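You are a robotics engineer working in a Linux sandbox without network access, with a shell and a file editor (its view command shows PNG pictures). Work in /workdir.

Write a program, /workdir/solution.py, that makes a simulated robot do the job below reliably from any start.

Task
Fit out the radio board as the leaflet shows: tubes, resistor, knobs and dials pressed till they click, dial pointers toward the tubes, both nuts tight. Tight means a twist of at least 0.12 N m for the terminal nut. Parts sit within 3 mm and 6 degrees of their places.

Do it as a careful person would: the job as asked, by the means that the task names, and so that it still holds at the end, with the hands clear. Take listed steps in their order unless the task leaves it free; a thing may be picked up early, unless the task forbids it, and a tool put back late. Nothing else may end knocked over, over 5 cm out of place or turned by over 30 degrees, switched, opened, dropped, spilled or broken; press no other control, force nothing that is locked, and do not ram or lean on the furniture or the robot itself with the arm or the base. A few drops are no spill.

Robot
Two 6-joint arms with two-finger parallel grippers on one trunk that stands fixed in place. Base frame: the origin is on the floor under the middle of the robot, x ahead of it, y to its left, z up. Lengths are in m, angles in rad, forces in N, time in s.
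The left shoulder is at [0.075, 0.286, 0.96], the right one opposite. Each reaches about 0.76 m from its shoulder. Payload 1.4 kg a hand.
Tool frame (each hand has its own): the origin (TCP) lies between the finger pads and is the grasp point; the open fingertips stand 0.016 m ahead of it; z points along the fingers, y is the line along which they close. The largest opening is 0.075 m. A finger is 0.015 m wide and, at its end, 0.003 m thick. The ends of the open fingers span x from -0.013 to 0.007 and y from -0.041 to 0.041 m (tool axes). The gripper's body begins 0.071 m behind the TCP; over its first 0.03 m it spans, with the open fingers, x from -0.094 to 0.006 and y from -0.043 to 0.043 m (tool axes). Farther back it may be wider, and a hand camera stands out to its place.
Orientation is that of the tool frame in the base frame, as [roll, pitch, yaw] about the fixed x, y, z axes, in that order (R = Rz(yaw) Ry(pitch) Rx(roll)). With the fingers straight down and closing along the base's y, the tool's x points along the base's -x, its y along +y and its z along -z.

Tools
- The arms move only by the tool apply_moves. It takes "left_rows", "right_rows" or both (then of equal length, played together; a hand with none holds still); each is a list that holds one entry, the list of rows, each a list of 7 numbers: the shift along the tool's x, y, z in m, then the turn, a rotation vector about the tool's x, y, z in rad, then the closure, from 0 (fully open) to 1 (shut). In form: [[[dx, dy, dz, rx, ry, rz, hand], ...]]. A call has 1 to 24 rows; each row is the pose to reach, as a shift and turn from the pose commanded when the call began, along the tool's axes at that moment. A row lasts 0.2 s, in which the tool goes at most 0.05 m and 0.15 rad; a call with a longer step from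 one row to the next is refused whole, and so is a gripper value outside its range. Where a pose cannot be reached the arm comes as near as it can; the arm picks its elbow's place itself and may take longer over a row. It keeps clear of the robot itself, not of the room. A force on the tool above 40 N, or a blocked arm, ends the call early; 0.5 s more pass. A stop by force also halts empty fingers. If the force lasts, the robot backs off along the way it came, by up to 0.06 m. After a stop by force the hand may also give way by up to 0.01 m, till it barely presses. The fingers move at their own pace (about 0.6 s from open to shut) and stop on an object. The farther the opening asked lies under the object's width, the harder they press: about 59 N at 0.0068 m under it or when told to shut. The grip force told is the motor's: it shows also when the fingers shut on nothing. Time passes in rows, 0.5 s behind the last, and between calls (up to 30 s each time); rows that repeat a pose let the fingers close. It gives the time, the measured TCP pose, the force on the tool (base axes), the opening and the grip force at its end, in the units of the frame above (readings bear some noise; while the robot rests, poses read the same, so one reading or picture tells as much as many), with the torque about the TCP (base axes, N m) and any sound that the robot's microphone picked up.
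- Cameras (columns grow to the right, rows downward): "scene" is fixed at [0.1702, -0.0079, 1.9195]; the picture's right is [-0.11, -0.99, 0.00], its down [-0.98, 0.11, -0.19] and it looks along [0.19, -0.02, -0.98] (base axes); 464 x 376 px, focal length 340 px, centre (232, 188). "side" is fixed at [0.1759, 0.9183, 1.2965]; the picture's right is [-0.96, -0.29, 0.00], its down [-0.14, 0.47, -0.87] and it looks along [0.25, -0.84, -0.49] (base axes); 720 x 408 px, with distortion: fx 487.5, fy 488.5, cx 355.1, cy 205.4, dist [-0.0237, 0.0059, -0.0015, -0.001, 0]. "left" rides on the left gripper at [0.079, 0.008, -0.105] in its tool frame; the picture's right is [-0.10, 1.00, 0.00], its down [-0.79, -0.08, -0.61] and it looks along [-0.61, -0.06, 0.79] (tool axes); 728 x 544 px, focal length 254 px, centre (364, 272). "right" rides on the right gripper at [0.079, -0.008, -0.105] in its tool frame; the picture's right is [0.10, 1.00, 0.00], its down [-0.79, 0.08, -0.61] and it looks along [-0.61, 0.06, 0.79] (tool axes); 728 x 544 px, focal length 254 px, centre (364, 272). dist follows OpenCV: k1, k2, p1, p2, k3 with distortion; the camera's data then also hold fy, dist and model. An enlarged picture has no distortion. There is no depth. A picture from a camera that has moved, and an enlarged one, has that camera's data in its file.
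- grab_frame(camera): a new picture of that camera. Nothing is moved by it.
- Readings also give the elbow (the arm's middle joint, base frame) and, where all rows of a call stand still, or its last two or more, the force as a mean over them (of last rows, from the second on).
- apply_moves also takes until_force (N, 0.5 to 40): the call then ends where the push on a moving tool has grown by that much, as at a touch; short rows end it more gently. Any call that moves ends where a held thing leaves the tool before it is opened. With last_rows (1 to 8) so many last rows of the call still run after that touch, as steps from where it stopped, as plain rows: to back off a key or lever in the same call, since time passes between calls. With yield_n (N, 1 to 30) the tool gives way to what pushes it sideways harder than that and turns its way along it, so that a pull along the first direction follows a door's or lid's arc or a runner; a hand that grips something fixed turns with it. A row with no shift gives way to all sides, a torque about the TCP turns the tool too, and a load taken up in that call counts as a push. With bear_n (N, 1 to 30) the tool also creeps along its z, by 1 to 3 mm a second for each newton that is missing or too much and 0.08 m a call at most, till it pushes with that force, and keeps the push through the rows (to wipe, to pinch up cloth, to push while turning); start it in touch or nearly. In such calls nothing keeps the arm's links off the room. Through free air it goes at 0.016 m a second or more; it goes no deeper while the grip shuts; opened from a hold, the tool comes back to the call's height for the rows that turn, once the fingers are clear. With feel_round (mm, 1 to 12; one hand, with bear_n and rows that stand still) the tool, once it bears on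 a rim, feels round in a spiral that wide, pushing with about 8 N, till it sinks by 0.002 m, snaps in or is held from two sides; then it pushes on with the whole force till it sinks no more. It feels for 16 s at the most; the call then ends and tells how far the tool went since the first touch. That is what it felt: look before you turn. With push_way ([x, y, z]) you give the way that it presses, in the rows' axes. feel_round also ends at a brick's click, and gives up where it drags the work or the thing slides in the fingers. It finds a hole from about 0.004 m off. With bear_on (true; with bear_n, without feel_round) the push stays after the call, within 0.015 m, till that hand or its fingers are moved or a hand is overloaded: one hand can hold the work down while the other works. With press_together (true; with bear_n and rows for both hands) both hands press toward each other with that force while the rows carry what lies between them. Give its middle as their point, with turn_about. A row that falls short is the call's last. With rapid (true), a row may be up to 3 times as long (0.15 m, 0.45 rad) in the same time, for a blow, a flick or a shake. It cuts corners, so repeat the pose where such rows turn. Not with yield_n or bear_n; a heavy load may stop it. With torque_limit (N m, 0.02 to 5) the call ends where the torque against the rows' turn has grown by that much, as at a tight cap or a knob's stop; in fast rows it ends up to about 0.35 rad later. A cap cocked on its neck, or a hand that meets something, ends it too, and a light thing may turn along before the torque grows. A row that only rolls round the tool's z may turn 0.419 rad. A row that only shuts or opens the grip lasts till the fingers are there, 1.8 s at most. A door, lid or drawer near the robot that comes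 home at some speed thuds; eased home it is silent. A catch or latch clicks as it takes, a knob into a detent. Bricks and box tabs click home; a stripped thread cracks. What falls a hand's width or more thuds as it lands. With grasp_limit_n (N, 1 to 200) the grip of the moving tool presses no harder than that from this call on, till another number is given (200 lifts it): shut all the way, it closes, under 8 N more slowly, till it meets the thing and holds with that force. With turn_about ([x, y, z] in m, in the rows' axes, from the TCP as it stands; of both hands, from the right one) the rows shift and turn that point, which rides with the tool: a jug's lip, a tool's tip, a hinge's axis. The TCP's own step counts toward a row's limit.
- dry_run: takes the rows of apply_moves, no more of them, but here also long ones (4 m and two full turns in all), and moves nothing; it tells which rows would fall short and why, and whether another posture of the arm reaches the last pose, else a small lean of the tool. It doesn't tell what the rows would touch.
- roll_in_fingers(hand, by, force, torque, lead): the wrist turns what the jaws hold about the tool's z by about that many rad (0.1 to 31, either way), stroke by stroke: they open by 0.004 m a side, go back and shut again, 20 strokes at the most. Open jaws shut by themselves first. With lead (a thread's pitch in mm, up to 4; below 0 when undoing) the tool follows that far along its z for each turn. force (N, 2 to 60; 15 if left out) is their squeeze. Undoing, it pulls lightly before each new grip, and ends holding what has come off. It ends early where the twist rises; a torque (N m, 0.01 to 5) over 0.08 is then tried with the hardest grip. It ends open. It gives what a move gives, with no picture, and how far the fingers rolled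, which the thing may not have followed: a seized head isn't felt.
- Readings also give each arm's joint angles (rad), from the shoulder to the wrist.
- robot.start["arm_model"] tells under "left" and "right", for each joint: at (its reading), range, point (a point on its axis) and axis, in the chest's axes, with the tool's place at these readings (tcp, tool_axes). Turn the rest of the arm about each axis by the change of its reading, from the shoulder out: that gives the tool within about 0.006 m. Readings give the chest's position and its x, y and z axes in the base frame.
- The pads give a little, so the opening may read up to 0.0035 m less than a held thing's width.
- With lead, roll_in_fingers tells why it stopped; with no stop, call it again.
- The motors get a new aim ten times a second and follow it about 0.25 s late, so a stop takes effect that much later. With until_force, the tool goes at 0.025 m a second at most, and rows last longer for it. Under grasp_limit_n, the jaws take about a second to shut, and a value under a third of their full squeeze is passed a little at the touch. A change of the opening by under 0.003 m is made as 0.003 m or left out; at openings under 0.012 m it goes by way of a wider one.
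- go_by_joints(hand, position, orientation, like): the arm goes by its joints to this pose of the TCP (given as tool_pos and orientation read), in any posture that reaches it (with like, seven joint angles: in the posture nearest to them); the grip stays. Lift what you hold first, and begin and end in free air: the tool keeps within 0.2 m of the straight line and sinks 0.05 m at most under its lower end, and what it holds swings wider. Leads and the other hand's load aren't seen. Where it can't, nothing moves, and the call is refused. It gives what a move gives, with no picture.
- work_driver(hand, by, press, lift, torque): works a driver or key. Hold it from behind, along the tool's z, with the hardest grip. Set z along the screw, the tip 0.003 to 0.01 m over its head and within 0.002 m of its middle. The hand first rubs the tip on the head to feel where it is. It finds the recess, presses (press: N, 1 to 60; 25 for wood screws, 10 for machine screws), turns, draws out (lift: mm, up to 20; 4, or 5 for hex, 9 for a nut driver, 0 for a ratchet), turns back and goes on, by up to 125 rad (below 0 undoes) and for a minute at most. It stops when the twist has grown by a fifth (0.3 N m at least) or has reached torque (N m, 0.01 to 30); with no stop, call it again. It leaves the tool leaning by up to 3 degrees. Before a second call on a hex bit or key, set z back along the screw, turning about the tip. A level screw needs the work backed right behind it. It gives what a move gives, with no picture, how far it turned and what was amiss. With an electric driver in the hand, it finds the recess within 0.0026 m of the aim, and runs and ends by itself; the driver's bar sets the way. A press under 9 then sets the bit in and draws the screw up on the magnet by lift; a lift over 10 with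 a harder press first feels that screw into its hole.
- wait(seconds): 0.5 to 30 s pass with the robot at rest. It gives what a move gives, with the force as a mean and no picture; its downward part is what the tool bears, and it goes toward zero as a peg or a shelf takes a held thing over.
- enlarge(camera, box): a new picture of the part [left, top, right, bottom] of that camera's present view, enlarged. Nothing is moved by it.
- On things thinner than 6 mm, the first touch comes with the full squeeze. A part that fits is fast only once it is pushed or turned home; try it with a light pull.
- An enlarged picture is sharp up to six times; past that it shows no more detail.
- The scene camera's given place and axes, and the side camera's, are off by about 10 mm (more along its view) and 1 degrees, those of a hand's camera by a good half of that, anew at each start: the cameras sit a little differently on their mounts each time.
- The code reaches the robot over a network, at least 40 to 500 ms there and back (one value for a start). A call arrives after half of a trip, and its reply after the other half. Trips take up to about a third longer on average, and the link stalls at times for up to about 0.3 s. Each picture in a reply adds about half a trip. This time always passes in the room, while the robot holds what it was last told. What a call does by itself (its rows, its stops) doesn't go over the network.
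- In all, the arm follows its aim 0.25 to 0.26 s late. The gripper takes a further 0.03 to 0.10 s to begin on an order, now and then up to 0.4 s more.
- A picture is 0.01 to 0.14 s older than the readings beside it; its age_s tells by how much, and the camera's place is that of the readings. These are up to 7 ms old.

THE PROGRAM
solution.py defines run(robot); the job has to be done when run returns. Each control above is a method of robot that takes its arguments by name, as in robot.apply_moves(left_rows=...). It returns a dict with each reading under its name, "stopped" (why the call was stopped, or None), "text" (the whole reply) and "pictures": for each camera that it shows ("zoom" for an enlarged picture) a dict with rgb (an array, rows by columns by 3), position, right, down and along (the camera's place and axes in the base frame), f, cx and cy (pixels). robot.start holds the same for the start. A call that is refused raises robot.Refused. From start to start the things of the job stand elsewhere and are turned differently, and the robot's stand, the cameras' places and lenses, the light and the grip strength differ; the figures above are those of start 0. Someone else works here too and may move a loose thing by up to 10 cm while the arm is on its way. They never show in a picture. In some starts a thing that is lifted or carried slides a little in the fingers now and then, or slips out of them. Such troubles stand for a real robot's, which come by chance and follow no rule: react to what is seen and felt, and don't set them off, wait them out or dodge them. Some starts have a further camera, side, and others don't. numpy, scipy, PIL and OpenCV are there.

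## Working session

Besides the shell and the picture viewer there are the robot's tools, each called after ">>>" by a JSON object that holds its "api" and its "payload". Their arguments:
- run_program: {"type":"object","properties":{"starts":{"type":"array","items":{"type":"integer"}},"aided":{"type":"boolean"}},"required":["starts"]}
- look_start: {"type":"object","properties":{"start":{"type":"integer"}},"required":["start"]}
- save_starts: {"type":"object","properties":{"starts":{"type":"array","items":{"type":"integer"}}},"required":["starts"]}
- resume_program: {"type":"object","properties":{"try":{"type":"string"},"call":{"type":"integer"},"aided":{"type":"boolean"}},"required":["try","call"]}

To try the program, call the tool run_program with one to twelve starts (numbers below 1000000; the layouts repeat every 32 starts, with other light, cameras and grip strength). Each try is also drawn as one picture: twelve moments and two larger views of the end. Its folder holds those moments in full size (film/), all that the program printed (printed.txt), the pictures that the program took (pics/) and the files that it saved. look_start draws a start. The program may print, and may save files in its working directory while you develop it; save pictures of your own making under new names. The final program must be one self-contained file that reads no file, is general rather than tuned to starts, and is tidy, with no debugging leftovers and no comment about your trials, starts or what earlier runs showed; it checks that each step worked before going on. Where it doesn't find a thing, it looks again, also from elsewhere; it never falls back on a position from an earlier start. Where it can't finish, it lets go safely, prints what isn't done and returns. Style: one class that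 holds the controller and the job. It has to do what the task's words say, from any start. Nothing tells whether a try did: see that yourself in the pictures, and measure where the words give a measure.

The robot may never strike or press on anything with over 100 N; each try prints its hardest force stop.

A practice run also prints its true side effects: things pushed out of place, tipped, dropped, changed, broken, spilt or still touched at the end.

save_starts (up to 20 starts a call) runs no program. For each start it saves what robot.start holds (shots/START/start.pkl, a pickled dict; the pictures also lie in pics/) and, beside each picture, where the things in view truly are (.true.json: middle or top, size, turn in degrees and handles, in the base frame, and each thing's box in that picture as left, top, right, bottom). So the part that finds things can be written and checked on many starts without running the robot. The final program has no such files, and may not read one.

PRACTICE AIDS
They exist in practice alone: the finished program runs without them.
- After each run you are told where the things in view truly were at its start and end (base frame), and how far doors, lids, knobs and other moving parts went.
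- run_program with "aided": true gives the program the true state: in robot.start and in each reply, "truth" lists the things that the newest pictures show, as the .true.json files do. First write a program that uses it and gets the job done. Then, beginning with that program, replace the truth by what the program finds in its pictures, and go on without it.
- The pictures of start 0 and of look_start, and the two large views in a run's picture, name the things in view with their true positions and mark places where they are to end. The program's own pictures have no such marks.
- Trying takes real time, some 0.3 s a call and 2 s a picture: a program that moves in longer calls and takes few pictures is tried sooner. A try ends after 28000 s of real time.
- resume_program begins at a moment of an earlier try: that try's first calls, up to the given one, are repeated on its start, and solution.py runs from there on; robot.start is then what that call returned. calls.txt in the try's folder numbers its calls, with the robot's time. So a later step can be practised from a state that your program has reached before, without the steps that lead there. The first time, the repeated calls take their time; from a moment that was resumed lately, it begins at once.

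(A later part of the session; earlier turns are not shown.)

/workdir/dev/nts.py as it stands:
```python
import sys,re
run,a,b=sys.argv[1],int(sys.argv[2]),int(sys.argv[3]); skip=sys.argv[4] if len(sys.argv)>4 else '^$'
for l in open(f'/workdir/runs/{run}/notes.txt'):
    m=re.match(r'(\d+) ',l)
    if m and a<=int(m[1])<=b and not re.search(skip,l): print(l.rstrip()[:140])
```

```bash
cd /workdir && cat src/e_find.py
```

```text
    # Finding things

    def survey(self):
        """Views of the whole table from both hands."""
        views = []
        for hand in SIDE:
            for outlook in OUTLOOKS:
                angles = self.solve(hand, outlook_pose(hand, *outlook))
                if not np.isnan(angles).any() and self.clearances(hand, angles, self.obstacles(hand)).min() > 15 * MM:
                    self.travel(hand, angles)
                    views.append(self.hide_hand(self.look(hand, box=WIDE)))
        return views

    def view_of(self, points, elevation, distance, earlier, shunned=np.zeros(3)):
        """Go and look at these points from about this elevation, not from a shunned side nor as in the earlier views."""
        middle = points.mean(0)

        def cost(rays):
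            alike = sum(np.maximum(unit(rays) @ unit(view.pose[:3, 3] - middle) - 0.75, 0) for view in earlier)
            return (2 * abs(np.arcsin(unit(rays)[:, 2]) - elevation) + 4 * length(rays) + 6 * alike
                    + 3 * np.maximum(unit(rays) @ shunned, 0))

        _, angles, hand = min((self.vantage(hand, middle, cost, distance) for hand in SIDE), key=first_of)
        if angles is None:
            raise Failed("there is no place to look from")
        self.travel(hand, angles)
        return self.hide_hand(self.look(hand, points))

    def search(self, views, parts, least):
        """Find in these views where the given parts lie, if they show with at least this merit; tells whether all do."""
        fixed = self.walls + [place_block(self.board, BOARD_BLOCKS[0])]
        for view in views:
            view.wood, view.usual = wood_map(view, self.table, fixed + self.racks)
        maps = {height * MM: tint_maps(views, height * MM) for height in (7, 17, 35, 60)}
        for part in parts:
            part.pose = None
        found = search_parts(views, maps, [part.kind.name for part in parts], self.table, fixed + self.part_blocks(),
                             self.racks, self.doubt, least)
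        # Those nearest to the row of sockets go first, before tall tubes stand beside them.
        found.sort(key=lambda entry: length(((invert(self.board) @ entry[1])[:2, 3] - (0, 0.1)) * (0.4, 1)))
        for name, pose in found:
            part = next(part for part in parts if part.kind.name == name and part.pose is None)
            part.pose, part.last_seen = pose, middle_of(part.kind, pose)
            note('found', name, [part.last_seen * 1e3])
        return len(found) == len(parts)

    def calibrate_scene(self):
        """Correct the fixed camera's pose by how it sees the board."""
        whole = to_view(self.robot.start["pictures"]["scene"])
        middle, size = project(whole, self.board[:3, 3]), np.array(whole.clear.shape[::-1])
        corner = np.clip(middle - size / 5, 0, 0.6 * size)
        box = np.round(np.r_[corner, corner + 0.4 * size], 2).tolist()
        view = to_view(self.robot.enlarge(camera="scene", box=box)["pictures"]["zoom"])
        fit = search_board(view, [self.board] + spot_board(view))
        note('scene', fit and (fit.share, S(invert(self.board) @ fit.pose)))
        close = fit and abs(heading_of(invert(self.board) @ fit.pose)) < 10 * DEG
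        self.scene_pose = self.board @ invert(fit.pose) @ whole.pose if close else whole.pose

    def overview(self):
        """The fixed camera's view of the table, with both arms parked."""
        for hand in SIDE:
            self.park(hand)
        view = to_view(self.robot.grab_frame(camera="scene")["pictures"]["scene"])
        view.pose = self.scene_pose
        for hand in SIDE:
            for centre, radius in zip(*self.balls(hand, PARKED, OPENING)):
                hide(view, square_round(centre, radius))
        return view

    def take_stock(self):
        """Calibrate the arms and find the board, its surroundings and the parts."""
        for hand, arm in self.arms.items():
            arm.width = 0.0
            self.play(hand, [PARKED])
        for hand in SIDE:
            self.calibrate_arm(hand)
        self.calibrate_scene()
        views = self.survey()
        self.walls, self.racks, self.table = spot_furniture(views, self.board)
        self.doubt = 0.15 * np.clip(length(MAP - self.board[:3, 3]) / 0.1 - 5.2, 0, 1.5)
        self.search(views, self.parts, 0.4)
        self.scene = self.overview()

    def examine(self, part):
        """Look closely at a loose part, from several sides if need be; tells whether it is really there."""
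        kind_of_part, views, surest = part.kind, [], 1.0
        for remaining in (2, 1, 0):
            # A coil's pins show from low down, and not from its top end.
            elevation, shunned = (24, part.pose[:3, 2] * (1, 1, 0)) if kind_of_part.extras else (55, np.zeros(3))
            views.append(self.view_of(corners_of(kind_of_part, part.pose, 20 * MM), elevation * DEG, (0.16, 0.4), views, shunned))
            middle = shift(*middle_of(kind_of_part, part.pose))
            fits = [max((check_part(views, kind_of_part, shake @ middle @ turn(Z, end) @ invert(middle) @ part.pose)
                         for shake in SHAKES), key=first_of)
                    for end in ((0,) if is_upright(part.pose) else (0, np.pi))]
            if kind_of_part.extras:
                fits = [fit for fit in fits if not any(is_reversed(view, kind_of_part, fit[1]) for view in views)] or fits
            share, pose = fits[-1] if fits[-1][0] > fits[0][0] + 0.06 else fits[0]
            spins = kind_of_part.period and pose[2, 2] > -0.3
            if spins and share > 0.5:
                lead, spun = max((find_spin(views[-1], kind_of_part, self.refit(views[-1], kind_of_part, near).pose)
                                  for good, near in fits if good > 0.8 * share), key=first_of)
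                surest, pose = (lead, spun) if lead > surest else (surest, pose)
            note('examine', views[-1].hand, [fit[0] for fit in fits], surest, (middle_of(kind_of_part, pose) - middle[:3, 3]) * 1e3, pose[:3, 2] @ part.pose[:3, 2])
            if share > 0.45:
                part.pose, part.last_seen = pose, middle_of(kind_of_part, pose)
                if share > (0.56 if len(views) > 1 else 0.66) and (surest > 3 or not spins or not remaining):
                    return True
            elif len(views) > 1 or share < 0.3:
                break
        return False

    def likely_places(self, part):
        """Sets of points to search for a lost part: what has turned up and where it was, round there, then anywhere."""
        if part.last_seen is not None:
            room = np.min([gap_to(self.part_blocks(), MAP + (0, 0, z)) for z in (0.01, 0.04)], 0)
            unexplained = self.arrivals * (room > 5 * MM)
            note('arrivals', [point * 1e3 for point in spot_arrivals(unexplained, part.kind)])
            below = np.r_[part.last_seen[:2], TABLE]
            yield spot_arrivals(unexplained, part.kind) + [below]
            views = []
            for _ in range(3):
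                views.append(self.view_of(square_round(below, 0.13), 70 * DEG, (0.28, 0.45), views))
            if self.search(views, [part], 0.5):
                yield [part.last_seen]
        for _ in range(2):
            views = self.survey()
            for _ in range(3):
                if self.search(views, [part], 0.3):
                    yield [part.last_seen]

    def views_round(self, point, reach):
        """Views of a point from up to three sides, well above whatever may lie there."""
        views = []
        with self.reserving([block(shift(*point[:2], TABLE), 0, 0, 0, 0.045, 0.16)]), suppress(Failed):
            for elevation in (60, 42, 42):
                views.append(self.view_of(square_round(np.r_[point[:2], TABLE + 0.025], reach), elevation * DEG, (0.18, 0.4), views))
        return views

    def identify(self, part, points):
        """Tells whether a part lies near one of these points, in whatever way. A doubtful pose has to show twice."""
        kind_of_part, part.pose = part.kind, None
        things = [item for item in self.things() if not any(item is rack for rack in self.racks)]
        leads = [(0.6, point, np.inf, 2) for point in points]
        while leads:
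            _, point, earlier, looks_left = leads.pop(np.argmax([lead[0] for lead in leads]))
            self.doubt += 0.06 * (length((MAP - point)[..., :2]) < 0.035) * looks_left
            views = self.views_round(point, 0.6 * kind_of_part.height + 0.035)
            share, pose = find_pose(views, kind_of_part, point, things, self.racks) if len(views) > 1 else (0, None)
            note('identify', point * 1e3, share, pose is not None and (middle_of(part.kind, pose) * 1e3, np.arccos(pose[2, 2].clip(-1, 1)) / DEG))
            if share > 0.42:
                point, spine = middle_of(kind_of_part, pose), carry(pose, kind_of_part.balls[:, :3])
                if share > 0.7 or (share > 0.53 and abs(spine - earlier).max() < 6 * MM):
                    part.pose, part.last_seen = pose, point
                    return True
                leads += [(share, point, spine, looks_left - 1)] if looks_left else []
        return False

    def find_again(self, part):
        """Search for a lost part; tells whether it was found."""
        for points in self.likely_places(part):
            if part.pose is not None and self.examine(part):
                return True
            if self.identify(part, points):
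                if part.kind.period:
                    self.examine(part)
                return True
        return False

    def verify(self, parts):
        """Forget the poses of those of these parts that a close look does not bear out."""
        for part in parts:
            if part.pose is not None and not self.examine(part):
                part.pose = None

    def watch_table(self, needed=None):
        """Take a new overview and search for all loose parts that have left their places; one may be needed now."""
        before, self.scene = self.scene, self.overview()
        change, fresh = compare_views(before, self.scene)
        self.arrivals = sample(fresh, map_pixels(self.scene, TABLE + 0.02)) * self.table
        loose = [part for part in self.parts if not part.seated and part.last_seen is not None and part is not needed]
        self.verify([part for part in loose if part.pose is not None and change_on(self.scene, change, part) > 0.008])
        note('watch', [part.kind.name for part in loose if part.pose is None])
        if needed and not self.find_again(needed):
            # It may lie where another part is wrongly taken to be.
            self.verify(loose)
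            raise Failed("it is not to be found")
        for part in loose:
            if part.pose is None and not self.find_again(part):
                part.last_seen = None

    def locate(self, part):
        """Make sure where and how a loose part lies."""
        self.verify([part])
        if part.pose is None:
            self.watch_table(part)

    def refit(self, view, kind_of_part, pose):
        """Fit a resting part closely, near a known pose."""
        return fit_part(view, kind_of_part, pose, resting(kind_of_part, pose, 4, 1, 0.4, 6), (7, 4, 2, 1), 0.3 * MM)

    def fit_board(self, view):
        """The board's pose as it shows in a view, whatever may hide some of it."""
        arm, clear = self.arms[view.hand], view.clear.copy()
        self.hide_hand(view)
        for part in self.parts:
            pose = self.tool(view.hand, view.angles) @ invert(arm.grasp) if part is arm.held else part.pose
            for item in [] if pose is None else blocks_of(part.kind, pose):
                hide(view, block_points(item))
        for guess, spread, reaches in [(shift(), 3, ())] + [(shake, 8, (14, 9)) for shake in SHAKES]:
            fit = fit_edges([view], board_edges, self.board @ guess, certainty(spread, spread, 2, 0.4, 0.4, spread / 6),
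                            reaches + (6, 3, 1.5, 0.8, 0.5))
            note('  board', S(invert(self.board) @ fit.pose), fit.share, fit.count)
            if fit.share > 0.35 or fit.sought < 40:
                view.clear = clear
                if fit.share <= 0.35:
                    return self.board
                if length((fit.pose - self.board)[:2, 3]) > 7 * MM:
                    self.move_board(fit.pose)
                return fit.pose
        self.board_lost = True
        raise Failed("the board does not show where it was")

    def see_held(self, hand, around=None):
        """Measure how the part sits in the fingers, in a view that also shows the surroundings of a point."""
        arm = self.arms[hand]
        kind_of_part = arm.held.kind
        points = corners_of(kind_of_part, self.tool(hand) @ invert(arm.grasp), 8 * MM)
        view = self.look(hand, points if around is None else np.vstack([points, square_round(around, 0.06)]))
        tool, taken = self.tool(hand, view.angles), invert(arm.first_grasp)

        def fit_near(along, slide=6.0, swivel=8.0, reaches=(12, 7, 4, 2, 1, 0.6)):
            return fit_part(view, kind_of_part, tool @ taken @ shift(z=along),
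                            reframe(certainty(slide, 1.5, slide, 0.7, swivel, 0.7), taken), reaches, 0.3 * MM)

        steady, slid = fit_near(0, 1.5, 0.6, (4, 2, 1, 0.6)), fit_near(0)
        for far in map(fit_near, (-12 * MM, 12 * MM) if steady.share < 0.65 else ()):
            slid = far if far.share > max(slid.share, 0.72) else slid
        # A loose fit always finds a few edges more; the farther it has strayed, the more it has to gain.
        strayed = abs(to_step(invert(steady.pose) @ slid.pose)[:5] / (4 * MM, 4 * MM, 6 * MM, 4 * DEG, 4 * DEG)).max()
        fit = slid if slid.share > steady.share + np.interp(strayed, (0.5, 1), (0.07, 0.16)) else steady
        lead, spun = find_spin(view, kind_of_part, fit.pose) if len(kind_of_part.marks) else (0, fit.pose)
        spin = heading_of(invert(fit.pose) @ spun)
        spin = turn(Z, -spin * (0.4 if abs(spin) < 7 * DEG else 1) * (lead > 8))
        note('  held', S(arm.first_grasp @ invert(tool) @ fit.pose @ invert(spin)), (steady.share, slid.share), lead, kind_of_part.name)
        if fit.share < 0.33:
            raise Failed("it does not show in the fingers")
        arm.grasp = spin @ invert(fit.pose) @ tool
        arm.first_grasp = arm.grasp if fit is slid else spin @ arm.first_grasp
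        return view

    def posture_to_show(self, hand):
        """Motor angles that turn the foot of the held part toward the camera of the other, parked hand."""
        arm, draw, count = self.arms[hand], self.random.uniform, 60000
        camera, foot = self.camera(OTHER[hand], PARKED), invert(arm.grasp)
        rays = unit(np.c_[draw(-1.15, 1.15, count), draw(-0.85, -0.2, count), np.ones(count)])
        tools = shift(*carry(camera, rays * draw(0.2, 0.34, (count, 1))).T) @ to_pose(
            np.c_[0 * rays, Rotation.random(count, self.random).as_rotvec()]) @ arm.grasp
        angles, sight = self.solve(hand, tools), unit((arm.grasp @ invert(tools) @ camera)[:, :3, 3])
        costs = (6 * abs(np.arccos(-sight[:, 2]) - 35 * DEG) + 0.4 * length(angles - arm.target)
                 + np.exp(-np.minimum(angles - LOWEST, HIGHEST - angles) / 0.12).sum(1))
        best = np.argsort(costs)[:np.isfinite(costs).sum()]
        best = best[self.clearances(hand, angles[best], self.obstacles(hand)).min(1) > 18 * MM][:300]
        if not len(best):
            raise Failed("there is no room to show its pins")
        lines, balls = carry(foot, sight[best, None] * np.linspace(0.02, 0.2, 10)[:, None]), hand_balls(arm.width)
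        hidden = (length(lines[:, :, None] - balls[:, :3]) - balls[:, 3]).min((1, 2)) < 8 * MM
        return angles[best[np.argmin(hidden)]]

    def see_pins(self, hand):
        """Measure the spin of a held coil with the other hand's camera: from its own, the coil hides its pins."""
        arm = self.arms[hand]
        kind_of_part, reversals = arm.held.kind, 0
        for _ in range(4):
            self.travel(hand, self.posture_to_show(hand))
            pose = self.tool(hand) @ invert(arm.grasp)
            view = self.hide_hand(self.look(OTHER[hand], corners_of(kind_of_part, pose, 15 * MM)))
            fit = fit_edges([view], lambda eye: solid_edges(kind_of_part.solid, eye, np.array(SHINY), 1.5 * MM), pose,
                            resting(kind_of_part, pose, 6, 6, 2, 2), (14, 9, 5, 3, 1.5, 1), 0.3 * MM)
            lead, spun = max((find_spin(view, kind_of_part, fit.pose @ shift(z=along * MM)) for along in (0, -0.75, -1.5)),
                             key=first_of)
            spin = turn(Z, -heading_of(invert(pose) @ spun))
            note('pins', S(invert(pose) @ fit.pose), fit.share, lead, heading_of(spin) / DEG)
            if fit.share > 0.4 and lead > 4:
                arm.grasp, arm.first_grasp = spin @ arm.grasp, spin @ arm.first_grasp
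                return
            reversals += fit.share > 0.4 and is_reversed(view, kind_of_part, fit.pose)
            if reversals > 2:
                arm.grasp, arm.first_grasp = END_FOR_END @ arm.grasp, END_FOR_END @ arm.first_grasp
                raise Failed("it is held the wrong way round")
        raise Failed("its pins do not show")

    def measure(self, hand, seat):
        """Where the held part is, in the board's frame."""
        view = self.see_held(hand, (self.board @ seat)[:3, 3])
        return invert(self.fit_board(view)) @ self.tool(hand, view.angles) @ invert(self.arms[hand].grasp)

    def see_seated(self, part, hand=None, elevation=45 * DEG):
        """How far a part on the board is off its known pose, and that pose, as this hand or a fresh view shows it."""
        points = np.vstack([square_round(part.pose[:3, 3], 0.06), corners_of(part.kind, part.pose, 5 * MM)])
        view = self.hide_hand(self.look(hand, points)) if hand else self.view_of(points, elevation, (0.16, 0.4), [])
        seat = invert(self.board) @ part.pose
        expected = self.fit_board(view) @ seat
        # The mount holds it from the sides, which settles what one view leaves open.
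        fit = fit_part(view, part.kind, expected, resting(part.kind, expected, 1, 3, 1.5, 3), (6, 3, 1.5, 1), 0.2 * MM)
        note('seated', S(invert(expected) @ fit.pose), fit.share)
        return invert(expected) @ fit.pose if fit.share > 0.42 else None, expected

    def check_place(self, part, hand=None):
        """Look whether a part that nothing holds down sits in its place: with this hand, and then from lower down.

        A view from straight above will not do: it shows no height, and a bare mount looks much like its part.
        """
        part.pose = self.board @ part.place.seat
        slanting = hand and unit((self.camera(hand) - part.pose)[:3, 3])[2] < 0.9
        for witness, elevation, highest in ((hand if slanting else None, 45, 2.5 * MM), (None, 30, 3.5 * MM)):
            error, _ = self.see_seated(part, witness, elevation * DEG)
            if error is not None and error[2, 3] < highest and length(error[:2, 3]) < 4.5 * MM and error[2, 2] > np.cos(5 * DEG):
                part.seated, part.last_seen = True, middle_of(part.kind, part.pose)
                return
        part.pose = None
```

```bash
cd /workdir && cat src/c_control.py
```

```text
class Failed(Exception):
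    """A step did not work out."""


class Stopped(Failed):
    """The robot ended a move early."""


class RadioBuilder:
    """Controller of both arms and the job they do."""

    def __init__(self, robot):
        self.robot = robot
        self.reply = robot.start
        self.random = np.random.default_rng(0)
        # A search that comes up empty or a fit that has no solution raises ValueError.
        self.mishaps = Failed, robot.Refused, ValueError
        self.arms = {hand: SimpleNamespace(
            errors=NO_ERRORS, target=self.angles(hand), aim=None, sense=np.zeros(6), told_offsets=[],
            force=FREE, width=OPENING, held=None, grasp=None, first_grasp=None) for hand in SIDE}
        self.sounds = []
        self.sightings = []
        self.board_history = []
        self.parts = [SimpleNamespace(kind=spot.kind, place=spot, pose=None, last_seen=None, seated=False, done=False)
                      for spot in PLACES]
        self.walls, self.racks, self.reserved = [], [], []
        self.table = self.doubt = self.scene = self.scene_pose = self.arrivals = None
        self.board_lost = True

    # Kinematics

    @property
    def board(self):
        x, y, yaw = self.board_history[-1]
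        return shift(x, y, TABLE + BOARD_TOP) @ turn(Z, yaw)

    def angles(self, hand):
        q, mirror = self.reply[hand + "_joint angles"], -SIDE[hand]
        return np.array([mirror * q[0], q[1], q[3], q[4], mirror * (q[5] - np.pi / 2), mirror * q[6]])

    def tool(self, hand, angles=None):
        return tool_pose(hand, self.angles(hand) if angles is None else angles, self.arms[hand].errors)

    def solve(self, hand, pose):
        """Motor angles that truly bring the tool to the pose; NaN where it is out of reach."""
        errors = self.arms[hand].errors
        angles = solve_chain(invert(foot_pose(hand, errors)) @ pose) - errors[:6]
        angles = angles - errors[6:12] * weight_torques(angles)
        return np.where(((angles > LOWEST) & (angles < HIGHEST)).all(-1)[..., None], angles, np.nan)

    # Motion

    def reset_aim(self, hand):
        """Give the arm a known command again; rows are relative to it. Failing that, it is where it stands."""
        arm = self.arms[hand]
        pose = tool_pose(hand, arm.target, NO_ERRORS)
        with suppress(self.robot.Refused):
            self.reply = self.robot.go_by_joints(hand=hand, position=pose[:3, 3].tolist(),
                                                 orientation=Rotation.from_matrix(pose[:3, :3]).as_euler("xyz").tolist())
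        arm.aim, arm.sense = arm.target, np.zeros(6)

    def send(self, hand, aims):
        """Command these motor angles one after the other, in rows that the robot takes."""
        arm = self.arms[hand]
        rows = [arm.aim]
        for aim in aims:
            poses = chain(np.linspace(rows[-1], aim, 11))[-1]
            steps = 10 * to_step(invert(poses[:-1]) @ poses[1:])
            sweep = max(length(steps[:, :3]).max() / 0.048, length(steps[:, 3:]).max() / 0.145,
                        abs((aim - rows[-1]) / JOINT_STEP).max())
            share = np.linspace(0, 1, 2 + (sweep > 1) * int(1.35 * sweep))[1:, None]
            rows += list(rows[-1] + (aim - rows[-1]) * (share + share ** 2 * (3 - 2 * share) * 2) / 3)
        for first in range(1, len(rows), 24):
            steps = to_step(invert(chain(arm.aim)[-1]) @ chain(np.array(rows[first:first + 24]))[-1])
            closure = np.full(len(steps), np.clip(1 - arm.width / OPENING, 0, 1))
            self.reply = self.robot.apply_moves(**{hand + "_rows": [np.c_[steps, closure].tolist()]})
            arm.aim = rows[first + len(steps) - 1]
            self.sounds.append(self.reply.get("heard"))
            if self.reply["stopped"] or "out of reach" in self.reply["text"]:
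                arm.aim, arm.target, arm.force = None, self.angles(hand), FREE
                raise Stopped(self.reply["stopped"] or "the arm falls short")

    def play(self, hand, path, force=FREE):
        """Follow motor angles, leading each joint by its friction and by what it gives under a growing push."""
        arm, aims = self.arms[hand], []
        if arm.aim is None:
            self.reset_aim(hand)
        point = np.r_[middle_of(arm.held.kind, invert(arm.grasp)) if arm.held else FINGERTIP, 1]
        for target, push in zip(path, np.linspace(arm.force, force, len(path) + 1)[1:]):
            arm.sense = np.clip(arm.sense + (target - arm.target) / (0.1 * DEG), -1, 1)
            arm.target, frames = target, chain(target)
            give = joint_torques(frames, (frames[-1] @ point)[:3], push) / STIFFNESS
            aims.append(target + FRICTION_LAG * arm.sense + give)
        arm.force = force
        self.send(hand, aims)

    def ease_in(self, hand, pose, onward):
        """Creep up to a pose as if on the way onward, so that friction holds each joint back alike every time."""
        arm = self.arms[hand]
        angles, farther = self.line(hand, pose, pose)[-1], self.line(hand, pose, onward)[-1]
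        arm.target, arm.sense, arm.force = angles, np.where(farther - angles > -0.03 * DEG, 1.0, -1.0), FREE
        self.send(hand, [angles + arm.sense * (FRICTION_LAG - share * RUN_UP) for share in (1, 1, 0.6, 0.35, 0.18, 0.07, 0)])

    def line(self, hand, start, end, spacing=8 * MM):
        """Motor angles along a straight move of the tool; near full reach, where the joints race, in smaller steps."""
        step, ends = to_step(invert(start) @ end), self.solve(hand, np.array([start, end]))
        bend = np.nan_to_num(ends[1, 2] - ends[0, 2])
        count = int(max(length(step[:3]) / spacing, length(step[3:]) / 0.1, abs(bend) / (4 * spacing))) + 1
        path = self.solve(hand, start @ to_pose(np.linspace(0, 1, count + 1)[1:, None] * step))
        if np.isnan(path).any():
            raise Failed("the way leads out of reach")
        return path

    # Looking

    def camera(self, hand, angles=None):
        return self.tool(hand, angles) @ camera_mount(hand, self.arms[hand].errors)

    def look(self, hand, points=None, box=None):
        """A view from a hand's camera, enlarged to just hold the given points."""
        arm, lens = self.arms[hand], self.robot.start["pictures"][hand]
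        size = np.array(lens["rgb"].shape[1::-1])
        if points is not None:
            whole = SimpleNamespace(pose=self.camera(hand), focal=lens["f"], centre=np.array([lens["cx"], lens["cy"]]))
            pixels = np.clip(project(whole, points), 0, size)
            span = size * np.clip((np.ptp(pixels, axis=0) / size).max(), 1 / 6, 1)
            corner = np.clip((pixels.min(0) + pixels.max(0) - span) / 2, 0, size - span)
            box = np.r_[corner, corner + span]
        if box is None:
            picture = self.robot.grab_frame(camera=hand)["pictures"][hand]
        else:
            picture = self.robot.enlarge(camera=hand, box=np.round(box, 2).tolist())["pictures"]["zoom"]
        view = to_view(picture)
        # The told camera pose gives steadier motor angles than their readings, but for an offset.
        told = view.pose @ invert(MOUNT[hand])
        arm.told_offsets.append((told - tool_pose(hand, self.angles(hand), NO_ERRORS))[:3, 3])
        angles = solve_chain(invert(foot_pose(hand, NO_ERRORS)) @ shift(*-np.mean(arm.told_offsets[-20:], 0)) @ told)
        view.hand, view.angles = hand, self.angles(hand) if np.isnan(angles).any() else angles
        view.pose = self.camera(hand, view.angles)
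        return view

    def hide_hand(self, view):
        for corners in finger_corners(self.reply[view.hand + "_width"]) + [BODY]:
            hide(view, carry(self.tool(view.hand, view.angles), corners))
        return view

    # Calibration

    def move_board(self, pose):
        """Take the board to lie at this pose from now on, with the parts that sit on it."""
        seated = [(part, invert(self.board) @ part.pose) for part in self.parts if part.seated and part.pose is not None]
        self.board_history.append(np.r_[pose[:2, 3], heading_of(pose)])
        self.board_lost = False
        for part, seat in seated:
            part.pose = self.board @ seat

    def remember_board(self, view, fit):
        """Keep a sighting of the board, weighed by what its edges tell and by the joints' play."""
        nudged = self.camera(view.hand, view.angles + np.eye(6) * 0.08 * DEG)
        play = to_step(invert(fit.pose) @ view.pose @ invert(nudged) @ fit.pose)
        spread = (np.linalg.inv(fit.information + certainty(50, 50, 50, 20, 20, 20)) + play.T @ play
                  + np.linalg.inv(certainty(0.2, 0.2, 0.2, 0.04, 0.04, 0.04)))
        self.sightings.append((view.hand, view.angles, invert(fit.pose) @ view.pose,
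                               np.linalg.inv(np.linalg.cholesky(spread)), len(self.board_history) - 1))

    def calibrate(self):
        """Fit both arms' errors and the board's places to all sightings."""
        groups = {hand: [np.array(column) for column in zip(*[s[1:] for s in self.sightings if s[0] == hand])]
                  for hand in SIDE}

        def misfit(values):
            scaled, places = values[:48].reshape(2, 24), values[48:].reshape(-1, 3)
            boards = shift(places[:, 0], places[:, 1], TABLE + BOARD_TOP) @ turn(Z, places[:, 2])
            misses = [scaled.ravel()]
            for hand, errors in zip(SIDE, scaled * ARM_SPREAD):
                if groups[hand]:
                    angles, seen, weight, place = groups[hand]
                    cameras = tool_pose(hand, angles, errors) @ camera_mount(hand, errors)
                    misses.append((weight @ to_step(seen @ invert(cameras) @ boards[place])[..., None]).ravel())
            return np.concatenate(misses)

        guess = np.concatenate([arm.errors / ARM_SPREAD for arm in self.arms.values()] + self.board_history)
        values = least_squares(misfit, guess, loss="soft_l1", f_scale=2.5, x_scale="jac", ftol=1e-4).x
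        for arm, scaled in zip(self.arms.values(), values[:48].reshape(2, 24)):
            arm.errors = scaled * ARM_SPREAD
        self.board_history = list(values[48:].reshape(-1, 3))

    def sight_board(self, hand, points=None, box=None):
        """Look for the board and use what is seen for the calibration."""
        view = self.hide_hand(self.look(hand, points, box))
        fit = search_board(view, ([self.board] if self.board_history else []) + spot_board(view))
        note('sight', hand, fit and (fit.share, fit.count))
        if fit:
            if self.board_lost:
                self.move_board(fit.pose)
            self.remember_board(view, fit)
            self.calibrate()
        return fit

    def calibration_poses(self, hand, count):
        """Very different postures, high over the table, that all see the board."""
        draw, many = self.random.uniform, 4000
        x, y = self.board[0, 3] + draw(-0.2, 0.08, many), self.board[1, 3] + draw(-0.25, 0.25, many)
        tools = shift(x, y, draw(0.9, 0.99, many)) @ pointing(
            outward(hand, x, y) + draw(-1.2, 1.2, many), draw(-0.1, 0.9, many), draw(-1.8, 1.8, many))
        angles = self.solve(hand, tools)
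        marks = carry(invert(tools @ MOUNT[hand]) @ self.board, np.array([(u, v, 10) for _, u, v in FIXTURES]) * MM)
        across, down = abs(marks[..., 0] / marks[..., 2]), marks[..., 1] / marks[..., 2]
        seen = (across < 1.3) & (down > -1) & (down < np.minimum(0.35, 2 * across - 0.2)) & (length(marks) < 0.33)
        high = carry(tools, hand_balls(0)[:, :3])[..., 2].min(1) > 0.875
        angles = angles[((seen & (marks[..., 2] > 0)).mean(1) > 0.7) & high & (x > 0.27) & (x < 0.55)
                        & (abs(y) < 0.26) & (angles[:, 2] > 0.6) & ~np.isnan(angles).any(1)]
        chosen = [self.arms[hand].target]
        for limit in [1.0] + [np.inf] * (count - 1):
            novelty = length((angles[:, None] - np.array(chosen)) * (2, 1.5, 1, 1, 1, 0.7)).min(1)
            chosen.append(angles[np.argmax(novelty * (novelty < limit))])
        return chosen[1:]

    def overlook_board(self, hand):
        """Look for the board from high above until it shows."""
        for outlook in BOARD_OUTLOOKS:
            self.play(hand, [self.solve(hand, outlook_pose(hand, *outlook))])
            if self.sight_board(hand, box=(80, 0, 648, 424)):
                return
        raise Failed("the board is not to be seen")

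    def calibrate_arm(self, hand):
        self.overlook_board(hand)
        for angles in self.calibration_poses(hand, 6):
            self.play(hand, [angles])
            self.sight_board(hand, carry(self.board, np.array(grid((-0.17, 0.17), (-0.09, 0.09), (0,))).T))
        self.play(hand, [PARKED])
```

```bash
cd /workdir && python dev/nts.py runs/041_start213 0 800 'see |held|board |align|probe|press|sight' 2>/dev/null | cut -c1-170 | head -220; ls runs/041_start213/*.pkl; cat dev/s2.py | head -80
```

```text
runs/041_start213/ck_425.pkl
runs/041_start213/ck_484.pkl
runs/041_start213/ck_519.pkl
runs/041_start213/ck_549.pkl
runs/041_start213/log.pkl
# offline planning check from a recorded survey: s2.py RUN ...
exec(open('/workdir/dev/lib2.py').read())
import time
def mid(K,T): return middle_of(K,T)
class Dummy:
    start={h+'_joint angles':[0,0,0,1.5,1,1.57,0] for h in SIDE}; Refused=KeyError
src=open('/workdir/dev/s1.py').read(); exec(src[src.index('class Sim'):src.index('def sim(')])
def world(run):
    f=f'/workdir/tmp/world_{run}.pkl'
    if not os.path.exists(f):
        D=loadlog(run); x,y,yaw=D['board'][0]; B=shift(x,y,TABLE+BOARD_TOP)@turn(Z,yaw)
        W=[v['n'] for v in D['views'] if D['by'][v['n']]['kw'].get('box')==list(WIDE)]; n0=int([l for l in D['notes'] if ' found ' in l][0].split()[0])
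        views=[runview(D,run,n,True) for n in W if n<=n0]; b=RadioBuilder(Dummy()); b.board_history=[D['board'][0]]
        b.walls,b.racks,b.table=spot_furniture(views,B); b.doubt=0.15 * np.clip(length(MAP - B[:3, 3]) / 0.1 - 5.2, 0, 1.5); b.search(views,b.parts,.4)
        pickle.dump((D['board'][0],{h:D['arms'][h].errors for h in SIDE},b.walls,b.racks,b.table,[p.pose for p in b.parts]),open(f,'wb'))
    return pickle.load(open(f,'rb'))
def sim(run,board=None):
    B,E,walls,racks,table,poses=world(run); b=Sim(Dummy()); b.board_lost=False; b.board_history=[B if board is None else np.array(board)]; b.reply={h+k:0 for h in SIDE for k in ('_width','_gripper_force')}
    for h in SIDE: b.arms[h].errors=E[h]; b.arms[h].target=PARKED
    b.walls,b.racks,b.table=walls,racks,table
    for p,T in zip(b.parts,poses): p.pose=T; p.last_seen=mid(p.kind,T)
    return b
def whole(b,name):
    t0=time.time(); NOTES.clear(); print('START',name,b.board_history[-1])
    def slide(way): b.plan_slide(way); b.move_board(shift(*way*.93)@b.board); print('   slid',way)
    b.slide_board=slide; b.place_board(); b.prepare(b.keep_reachable)
    for k,p in enumerate(b.parts):
        note('==',k,p.kind.name); n=[0]
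        def step(p):
            n[0]+=1
            return True if n[0]>5 else b.fit(p)
        b.persist(step,p)
        if not p.seated or not p.done:
            print('   FAILED',k,p.kind.name,p.last_seen[:2],p.pose[:3,2] if p.pose is not None else None); p.pose=b.board@p.place.seat; p.done=p.seated=True
            for a in b.arms.values(): a.held=None; a.target=PARKED
    open(f'/workdir/tmp/notes_{name}.txt','w').write('\n'.join(NOTES)); print('   time',round(time.time()-t0),flush=True)
if __name__=='__main__':
    for run in sys.argv[1:]: whole(sim(run),run)
```

```bash
cd /workdir && grep -v -E '^[0-9]+  +(see|held|board|align|probe|press)|sight' runs/041_start213/notes.txt | cut -c1-170 | sed -n '1,260p'
```

```text
37 scene (0.74 [14.1 -1.5 0.6 -0.4 -0.8 0.3])
66 chosen green coil 1.12 [642.9 -212.3 754.9]
66 chosen red coil 1.15 [457.9 -59.6 768.0]
66 chosen blue coil 1.21 [707.5 -248.9 768.0]
66 chosen amber tube 0.94 [377.9 291.4 758.1]
66 chosen can 0.99 [464.5 199.6 772.7]
66 chosen can 1.06 [480.5 118.9 772.8]
66 chosen dial 1.18 [455.9 -165.4 752.0]
66 chosen dial 1.19 [524.5 -278.3 752.1]
66 chosen silvered tube 1.04 [465.2 355.6 758.0]
66 chosen silvered tube 1.07 [386.7 177.5 758.0]
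66 chosen silvered tube 0.89 [784.5 275.7 758.2]
66 chosen knob 1.14 [371.8 -241.7 749.7]
66 chosen knob 1.07 [399.7 87.6 749.7]
66 chosen nut 1.16 [422.1 -418.4 746.5]
66 chosen nut 1.14 [733.9 -360.7 746.5]
66 chosen resistor 0.96 [596.8 -519.8 745.0]
66 leads 246 None
66 chosen silvered tube 0.76 [493.1 284.5 758.2]
66 found can ([480.5 118.9 772.8])
66 found red coil ([457.9 -59.6 768.0])
66 found can ([464.5 199.6 772.7])
66 found silvered tube ([493.1 284.5 758.2])
66 found dial ([455.9 -165.4 752.0])
66 found dial ([524.5 -278.3 752.1])
66 found knob ([399.7 87.6 749.7])
66 found silvered tube ([386.7 177.5 758.0])
66 found green coil ([642.9 -212.3 754.9])
66 found silvered tube ([465.2 355.6 758.0])
66 found amber tube ([377.9 291.4 758.1])
66 found knob ([371.8 -241.7 749.7])
66 found blue coil ([707.5 -248.9 768.0])
66 found nut ([422.1 -418.4 746.5])
66 found resistor ([596.8 -519.8 745.0])
66 found nut ([733.9 -360.7 746.5])
66 found silvered tube ([784.5 275.7 758.2])
68 board way [-89.0 0.0 0.0] [629.4 20.7 92.4]
70 examine left (0.82 0.50) 1.00 [9.8 -7.4 -0.5] 1.00
70 plan l:(2105 0.16) r:(1866 0.68) direct (inf)
70 detour (0.44 left) 0.00
70 grasp left lean 30 to 42 cam -29 tilt 5
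84 gripped 37.00
85 !! silvered tube: stopped in row 4 (left hand): the held thing left the tool; the commanded pose is now the measured one
88 watch ()
88 arrivals ([412.5 157.5 740.0] [410.0 227.5 740.0] [345.0 137.5 740.0])
95 identify [412.5 157.5 740.0] 0.46 ([395.1 142.1 759.9] 86.00)
102 identify [410.0 227.5 740.0] 0.46 ([406.6 173.2 788.1] 0.53)
108 identify [345.0 137.5 740.0] 0.46 ([394.9 147.9 785.1] 0.04)
115 identify [399.2 166.2 740.0] 0.48 ([394.7 151.9 785.6] 0.13)
122 identify [394.7 151.9 785.6] 0.48 ([410.3 180.7 760.1] 86.26)
128 identify [410.3 180.7 760.1] 0.47 ([419.1 189.5 788.8] 0.23)
134 identify [406.6 173.2 788.1] 0.55 ([401.3 164.6 758.4] 86.43)
141 identify [401.3 164.6 758.4] 0.55 ([400.0 161.7 766.8] 64.85)
149 identify [395.1 142.1 759.9] 0.47 ([423.7 189.7 785.6] 0.32)
156 identify [423.7 189.7 785.6] 0.48 ([407.6 172.4 759.7] 86.01)
163 identify [394.9 147.9 785.1] 0.47 ([423.7 185.2 783.5] 0.14)
172 identify [423.7 185.2 783.5] 0.70 ([404.9 171.0 755.8] 86.59)
181 leads 64 None
181 chosen silvered tube 0.52 [431.6 -82.7 790.1]
181 found silvered tube ([431.6 -82.7 790.1])
183 examine left (0.29) 1.00 [-5.7 11.8 0.0] 1.00
190 identify [431.6 -82.7 790.1] 0.46 ([439.2 -99.0 843.0] 26.03)
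197 identify [439.2 -99.0 843.0] 0.43 ([446.1 -84.1 825.2] 68.05)
205 identify [446.1 -84.1 825.2] 0.46 ([434.0 -78.7 833.6] 49.02)
234 leads 70 None
234 chosen silvered tube 0.56 [440.6 654.6 758.2]
234 found silvered tube ([440.6 654.6 758.2])
237 examine left (0.43 0.39) 1.00 [-4.2 8.2 -0.2] 1.00
239 examine left (0.41 0.41) 1.00 [-1.0 8.3 -0.2] 1.00
246 identify [440.6 654.6 758.2] 0.44 ([438.8 666.3 756.7] 86.00)
253 identify [438.8 666.3 756.7] 0.42 ([435.1 672.3 757.5] 86.06)
259 identify [435.1 672.3 757.5] 0.42 ([430.2 663.7 756.8] 85.88)
259 leads 70 None
259 chosen silvered tube 0.55 [398.6 167.1 757.8]
259 found silvered tube ([398.6 167.1 757.8])
261 examine left (0.80 0.53) 1.00 [0.4 -4.2 -0.4] 1.00
263 examine left (0.82 0.49) 1.00 [2.2 3.4 -0.5] 1.00
263 plan l:(2005 0.17) r:(1859 0.68) direct (inf)
263 detour (0.71 left) 0.00
263 grasp left lean 30 to 46 cam -30 tilt 3
267 !! silvered tube: it is no longer where it was
269 watch ()
269 arrivals ()
271 examine left (0.85 0.53) 1.00 [8.2 -5.7 -0.4] 1.00
273 examine left (0.85 0.46) 1.00 [1.2 1.6 -0.1] 1.00
273 plan l:(1811 0.24) r:(1847 0.73) direct (inf)
273 detour (0.73 left) 0.00
273 grasp left lean 27 to 28 cam -24 tilt 11
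281 gripped 36.60
283 destination 0.27
290 down 0.00 lean 62 to -49 cam 62 tilt 2 0.00
292 examine left (0.65) 1.00 [8.9 -2.6 0.8] 1.00
294 examine left (0.87) 3.29 [-2.3 -1.2 2.9] 1.00
294 plan l:(1335 0.00) r:(1650 0.00) direct (inf)
294 detour (8.03 left) 1.90
294 grasp left lean 27 to -40 cam 27 tilt 0
302 gripped 28.70
304 destination 8.03
311 down 0.00 lean 26 to 26 cam 25 tilt 3 0.00
313 examine left (0.82) 1.00 [2.2 -4.9 -0.8] 1.00
313 plan l:(1434 0.00) r:(908 0.00) direct (inf)
313 detour (0.01 right) 0.00
313 grasp right lean 40 to 38 cam 40 tilt 0
329 gripped 47.50
331 destination 0.01
338 down 0.00 lean 41 to 13 cam 41 tilt 0 0.00
341 examine left (0.75) 1.00 [6.1 1.2 -0.7] 1.00
341 plan l:(1543 0.00) r:(2299 0.01) direct (inf)
341 detour (0.00 left) 0.00
341 grasp left lean 38 to 31 cam 38 tilt 0
355 gripped 47.50
357 destination 0.00
364 down 0.00 lean 38 to -41 cam 38 tilt 0 0.00
367 examine right (0.95) 18.84 [0.4 1.0 -0.6] 1.00
367 plan l:(1394 0.66) r:(1695 0.47) direct (inf)
367 detour (38.89 right) 38.00
367 grasp right lean 0 to -146 cam -0 tilt 0
379 gripped 28.70
381 destination 38.20
388 down 0.00 lean 0 to 172 cam -0 tilt 0 0.00
388 slide 2.22 left [-89.0 0.0 0.0] lean 33 to -31 cam 33 tilt 0 [3.3 69.0 26.2]
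393 socket 36.30
395 slid (14.10 -0.80 0.20) [-1.5 1.6 2.8 -0.1 -1.0 -0.3] 36.30
405 examine right (0.79) 1.00 [-1.7 3.0 -0.1] 1.00
407 examine right (0.91) 1.00 [2.2 -1.1 -0.2] 1.00
409 examine right (0.88) 1.00 [-3.1 7.6 -1.0] 1.00
411 examine right (0.93) 21.37 [3.2 4.9 0.8] 1.00
411 watch ()
411 board way [-10.7 0.0 0.0] [548.8 26.4 93.6]
411 slide 2.25 left [-10.7 0.0 0.0] lean 24 to -14 cam 24 tilt 0 [1.4 68.3 27.0]
416 socket 36.60
417 slid (10.70 1.90 0.10) [2.0 -2.7 0.6 0.9 0.4 0.0] 36.60
425 watch ()
425 board way [-5.6 0.0 0.0] [543.9 27.4 93.4]
425 cpu 532.68
426 watch ()
426 == 0 (silvered tube) t 1143.70
428 examine left (0.79 0.51) 1.00 [7.7 -2.2 -0.6] 1.00
428 plan l:(2184 0.09) r:(0 99.00) direct (9.98 left)
428 detour (0.60 left) 0.00
428 grasp left lean 7 to 27 cam 6 tilt 4
438 gripped 37.00
440 destination 0.37
447 down 86.00 lean 7 to -45 cam 7 tilt 1 0.00
449 examine left (0.71 0.44) 1.00 [0.0 -1.6 -0.2] 1.00
449 plan l:(2261 0.07) r:(0 99.00) direct (0.22 left)
449 grasp left lean 28 to -59 cam -28 tilt 3
462 gripped 36.60
464 destination 0.04
464 insert lean 58 to -37 cam 58 tilt 1
484 cpu 538.42
486 watch ()
486 == 1 (silvered tube) t 1235.40
488 examine right (0.72) 1.00 [-1.0 -2.0 0.2] 1.00
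488 plan l:(1877 0.12) r:(1521 0.00) direct (0.02 right)
488 grasp right lean 18 to -12 cam 18 tilt -0
500 gripped 36.00
502 destination 0.02
502 insert lean 18 to 60 cam 18 tilt -1
519 cpu 540.98
521 watch ()
521 == 2 (silvered tube) t 1281.80
523 examine left (0.71 0.48) 1.00 [6.1 3.3 -0.1] 1.00
523 plan l:(2094 0.09) r:(0 99.00) direct (2.21 left)
523 grasp left lean 21 to -100 cam -11 tilt -17
531 gripped 37.00
533 destination 0.65
533 insert lean 74 to -0 cam 74 tilt 1
549 cpu 543.25
551 watch ()
551 == 3 (silvered tube) t 1327.30
553 examine left (0.83 0.46) 1.00 [6.9 -9.1 -0.1] 1.00
553 plan l:(0 99.00) r:(0 99.00) direct (inf left)
553 detour (inf left) 0.00
553 drag False 11.00 left lean 62 to 1 cam 0 tilt -62 [-91.5 -33.6 0.0]
569 examine left (0.27 0.24) 1.00 [-10.4 3.0 -0.0] 0.99
571 watch ()
571 arrivals ([770.0 255.0 740.0] [772.5 325.0 740.0] [827.5 215.0 740.0])
579 identify [770.0 255.0 740.0] 0.70 ([771.5 264.7 757.4] 86.41)
586 identify [771.5 264.7 757.4] 0.64 ([770.0 271.7 755.9] 86.07)
593 identify [770.0 271.7 755.9] 0.61 ([768.0 267.4 761.8] 86.27)
599 identify [772.5 325.0 740.0] 0.63 ([769.5 268.7 759.3] 86.32)
606 identify [769.5 268.7 759.3] 0.56 ([772.6 273.2 757.3] 85.93)
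606 plan l:(0 99.00) r:(0 99.00) direct (inf left)
606 detour (inf left) 0.00
606 drag False 10.37 left lean 54 to 4 cam 0 tilt -54 [-70.6 14.8 0.0]
606 hindrance None
623 examine left (0.29 0.32) 1.00 [-8.8 -1.6 0.0] 1.00
625 watch ()
625 arrivals ([742.5 255.0 740.0] [745.0 325.0 740.0] [792.5 205.0 740.0])
632 identify [742.5 255.0 740.0] 0.61 ([742.1 271.7 761.0] 86.39)
639 identify [742.1 271.7 761.0] 0.72 ([743.1 269.7 759.2] 86.71)
639 plan l:(0 99.00) r:(0 99.00) direct (inf left)
639 detour (inf left) 0.00
639 drag False 9.88 left lean 50 to -3 cam 0 tilt -50 [-39.9 4.6 0.0]
639 hindrance None
660 examine left (0.75 0.52) 1.00 [3.1 -0.7 -0.1] 1.00
660 plan l:(0 99.00) r:(0 99.00) direct (inf left)
660 detour (inf left) 0.00
660 drag False inf left lean 38 to -2 cam 0 tilt 38 [-75.0 -39.1 0.0]
660 drag False inf left lean 30 to -19 cam 0 tilt 30 [-84.2 -2.2 0.0]
660 hindrance None
660 !! silvered tube: no grasp reaches it
662 watch ()
662 arrivals ([707.5 217.5 740.0] [752.5 272.5 740.0] [780.0 207.5 740.0])
664 examine left (0.77 0.55) 1.00 [-2.4 0.9 -0.3] 1.00
666 examine left (0.77 0.53) 1.00 [1.4 -2.2 -0.0] 1.00
666 plan l:(0 99.00) r:(0 99.00) direct (inf left)
666 detour (inf left) 0.00
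666 drag False inf left lean 32 to -45 cam 32 tilt -0 [-20.4 49.2 0.0]
666 drag False inf left lean 42 to -2 cam 0 tilt 42 [-84.4 1.4 0.0]
666 hindrance None
666 !! silvered tube: no grasp reaches it
668 watch ()
668 arrivals ()
674 identify [704.6 275.7 740.0] 0.60 ([707.9 277.1 759.6] 85.96)
680 identify [707.9 277.1 759.6] 0.62 ([708.4 274.5 757.9] 85.97)
682 examine left (0.75 0.52) 1.00 [-1.7 -5.9 -0.2] 1.00
682 plan l:(0 99.00) r:(0 99.00) direct (inf left)
682 detour (inf left) 0.00
682 drag False inf left lean 47 to 15 cam 47 tilt 0 [-75.3 7.4 0.0]
682 drag False inf left lean 62 to -146 cam 0 tilt -62 [62.4 9.6 0.0]
682 hindrance None
682 !! silvered tube: no grasp reaches it
684 watch ()
684 arrivals ()
692 identify [706.7 268.6 740.0] 0.69 ([706.5 279.8 754.6] 86.06)
698 identify [706.5 279.8 754.6] 0.64 ([709.9 272.0 756.8] 86.33)
706 identify [709.9 272.0 756.8] 0.63 ([707.2 270.0 759.6] 86.42)
708 examine left (0.76 0.49) 1.00 [2.5 -1.3 -0.3] 1.00
708 plan l:(0 99.00) r:(0 99.00) direct (inf left)
708 detour (inf left) 0.00
708 drag False inf left lean 43 to -26 cam 43 tilt -0 [-19.9 25.0 0.0]
708 drag False 12.93 left lean 69 to -36 cam 0 tilt 69 [-8.6 23.7 0.0]
721 examine left (0.87 0.50) 1.00 [1.7 -7.1 -0.4] 1.00
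721 plan l:(0 99.00) r:(0 99.00) direct (inf left)
721 detour (inf left) 0.00
721 drag False inf left lean 69 to 34 cam 0 tilt 69 [-40.6 -27.0 0.0]
721 drag False inf left lean 31 to -14 cam 31 tilt 0 [-39.9 -1.1 0.0]
721 hindrance None
721 !! silvered tube: no grasp reaches it
723 watch ()
723 arrivals ([697.5 315.0 740.0] [710.0 245.0 740.0])
729 identify [697.5 315.0 740.0] 0.65 ([699.2 294.7 756.0] 86.43)
735 identify [699.2 294.7 756.0] 0.66 ([702.3 289.6 759.2] 86.44)
737 examine left (0.85 0.51) 1.00 [-0.4 -0.0 -0.4] 1.00
737 plan l:(0 99.00) r:(0 99.00) direct (inf left)
737 detour (inf left) 0.00
737 drag False inf left lean 48 to -22 cam 0 tilt -48 [-42.1 -8.5 0.0]
737 drag False inf left lean 45 to -22 cam 0 tilt -45 [-21.9 24.3 0.0]
737 hindrance None
737 !! silvered tube: no grasp reaches it
738 !! Not done: silvered tube, amber tube, green coil, red coil, blue coil, can, can, resistor, nut, nut, knob, knob, dial, dial
```

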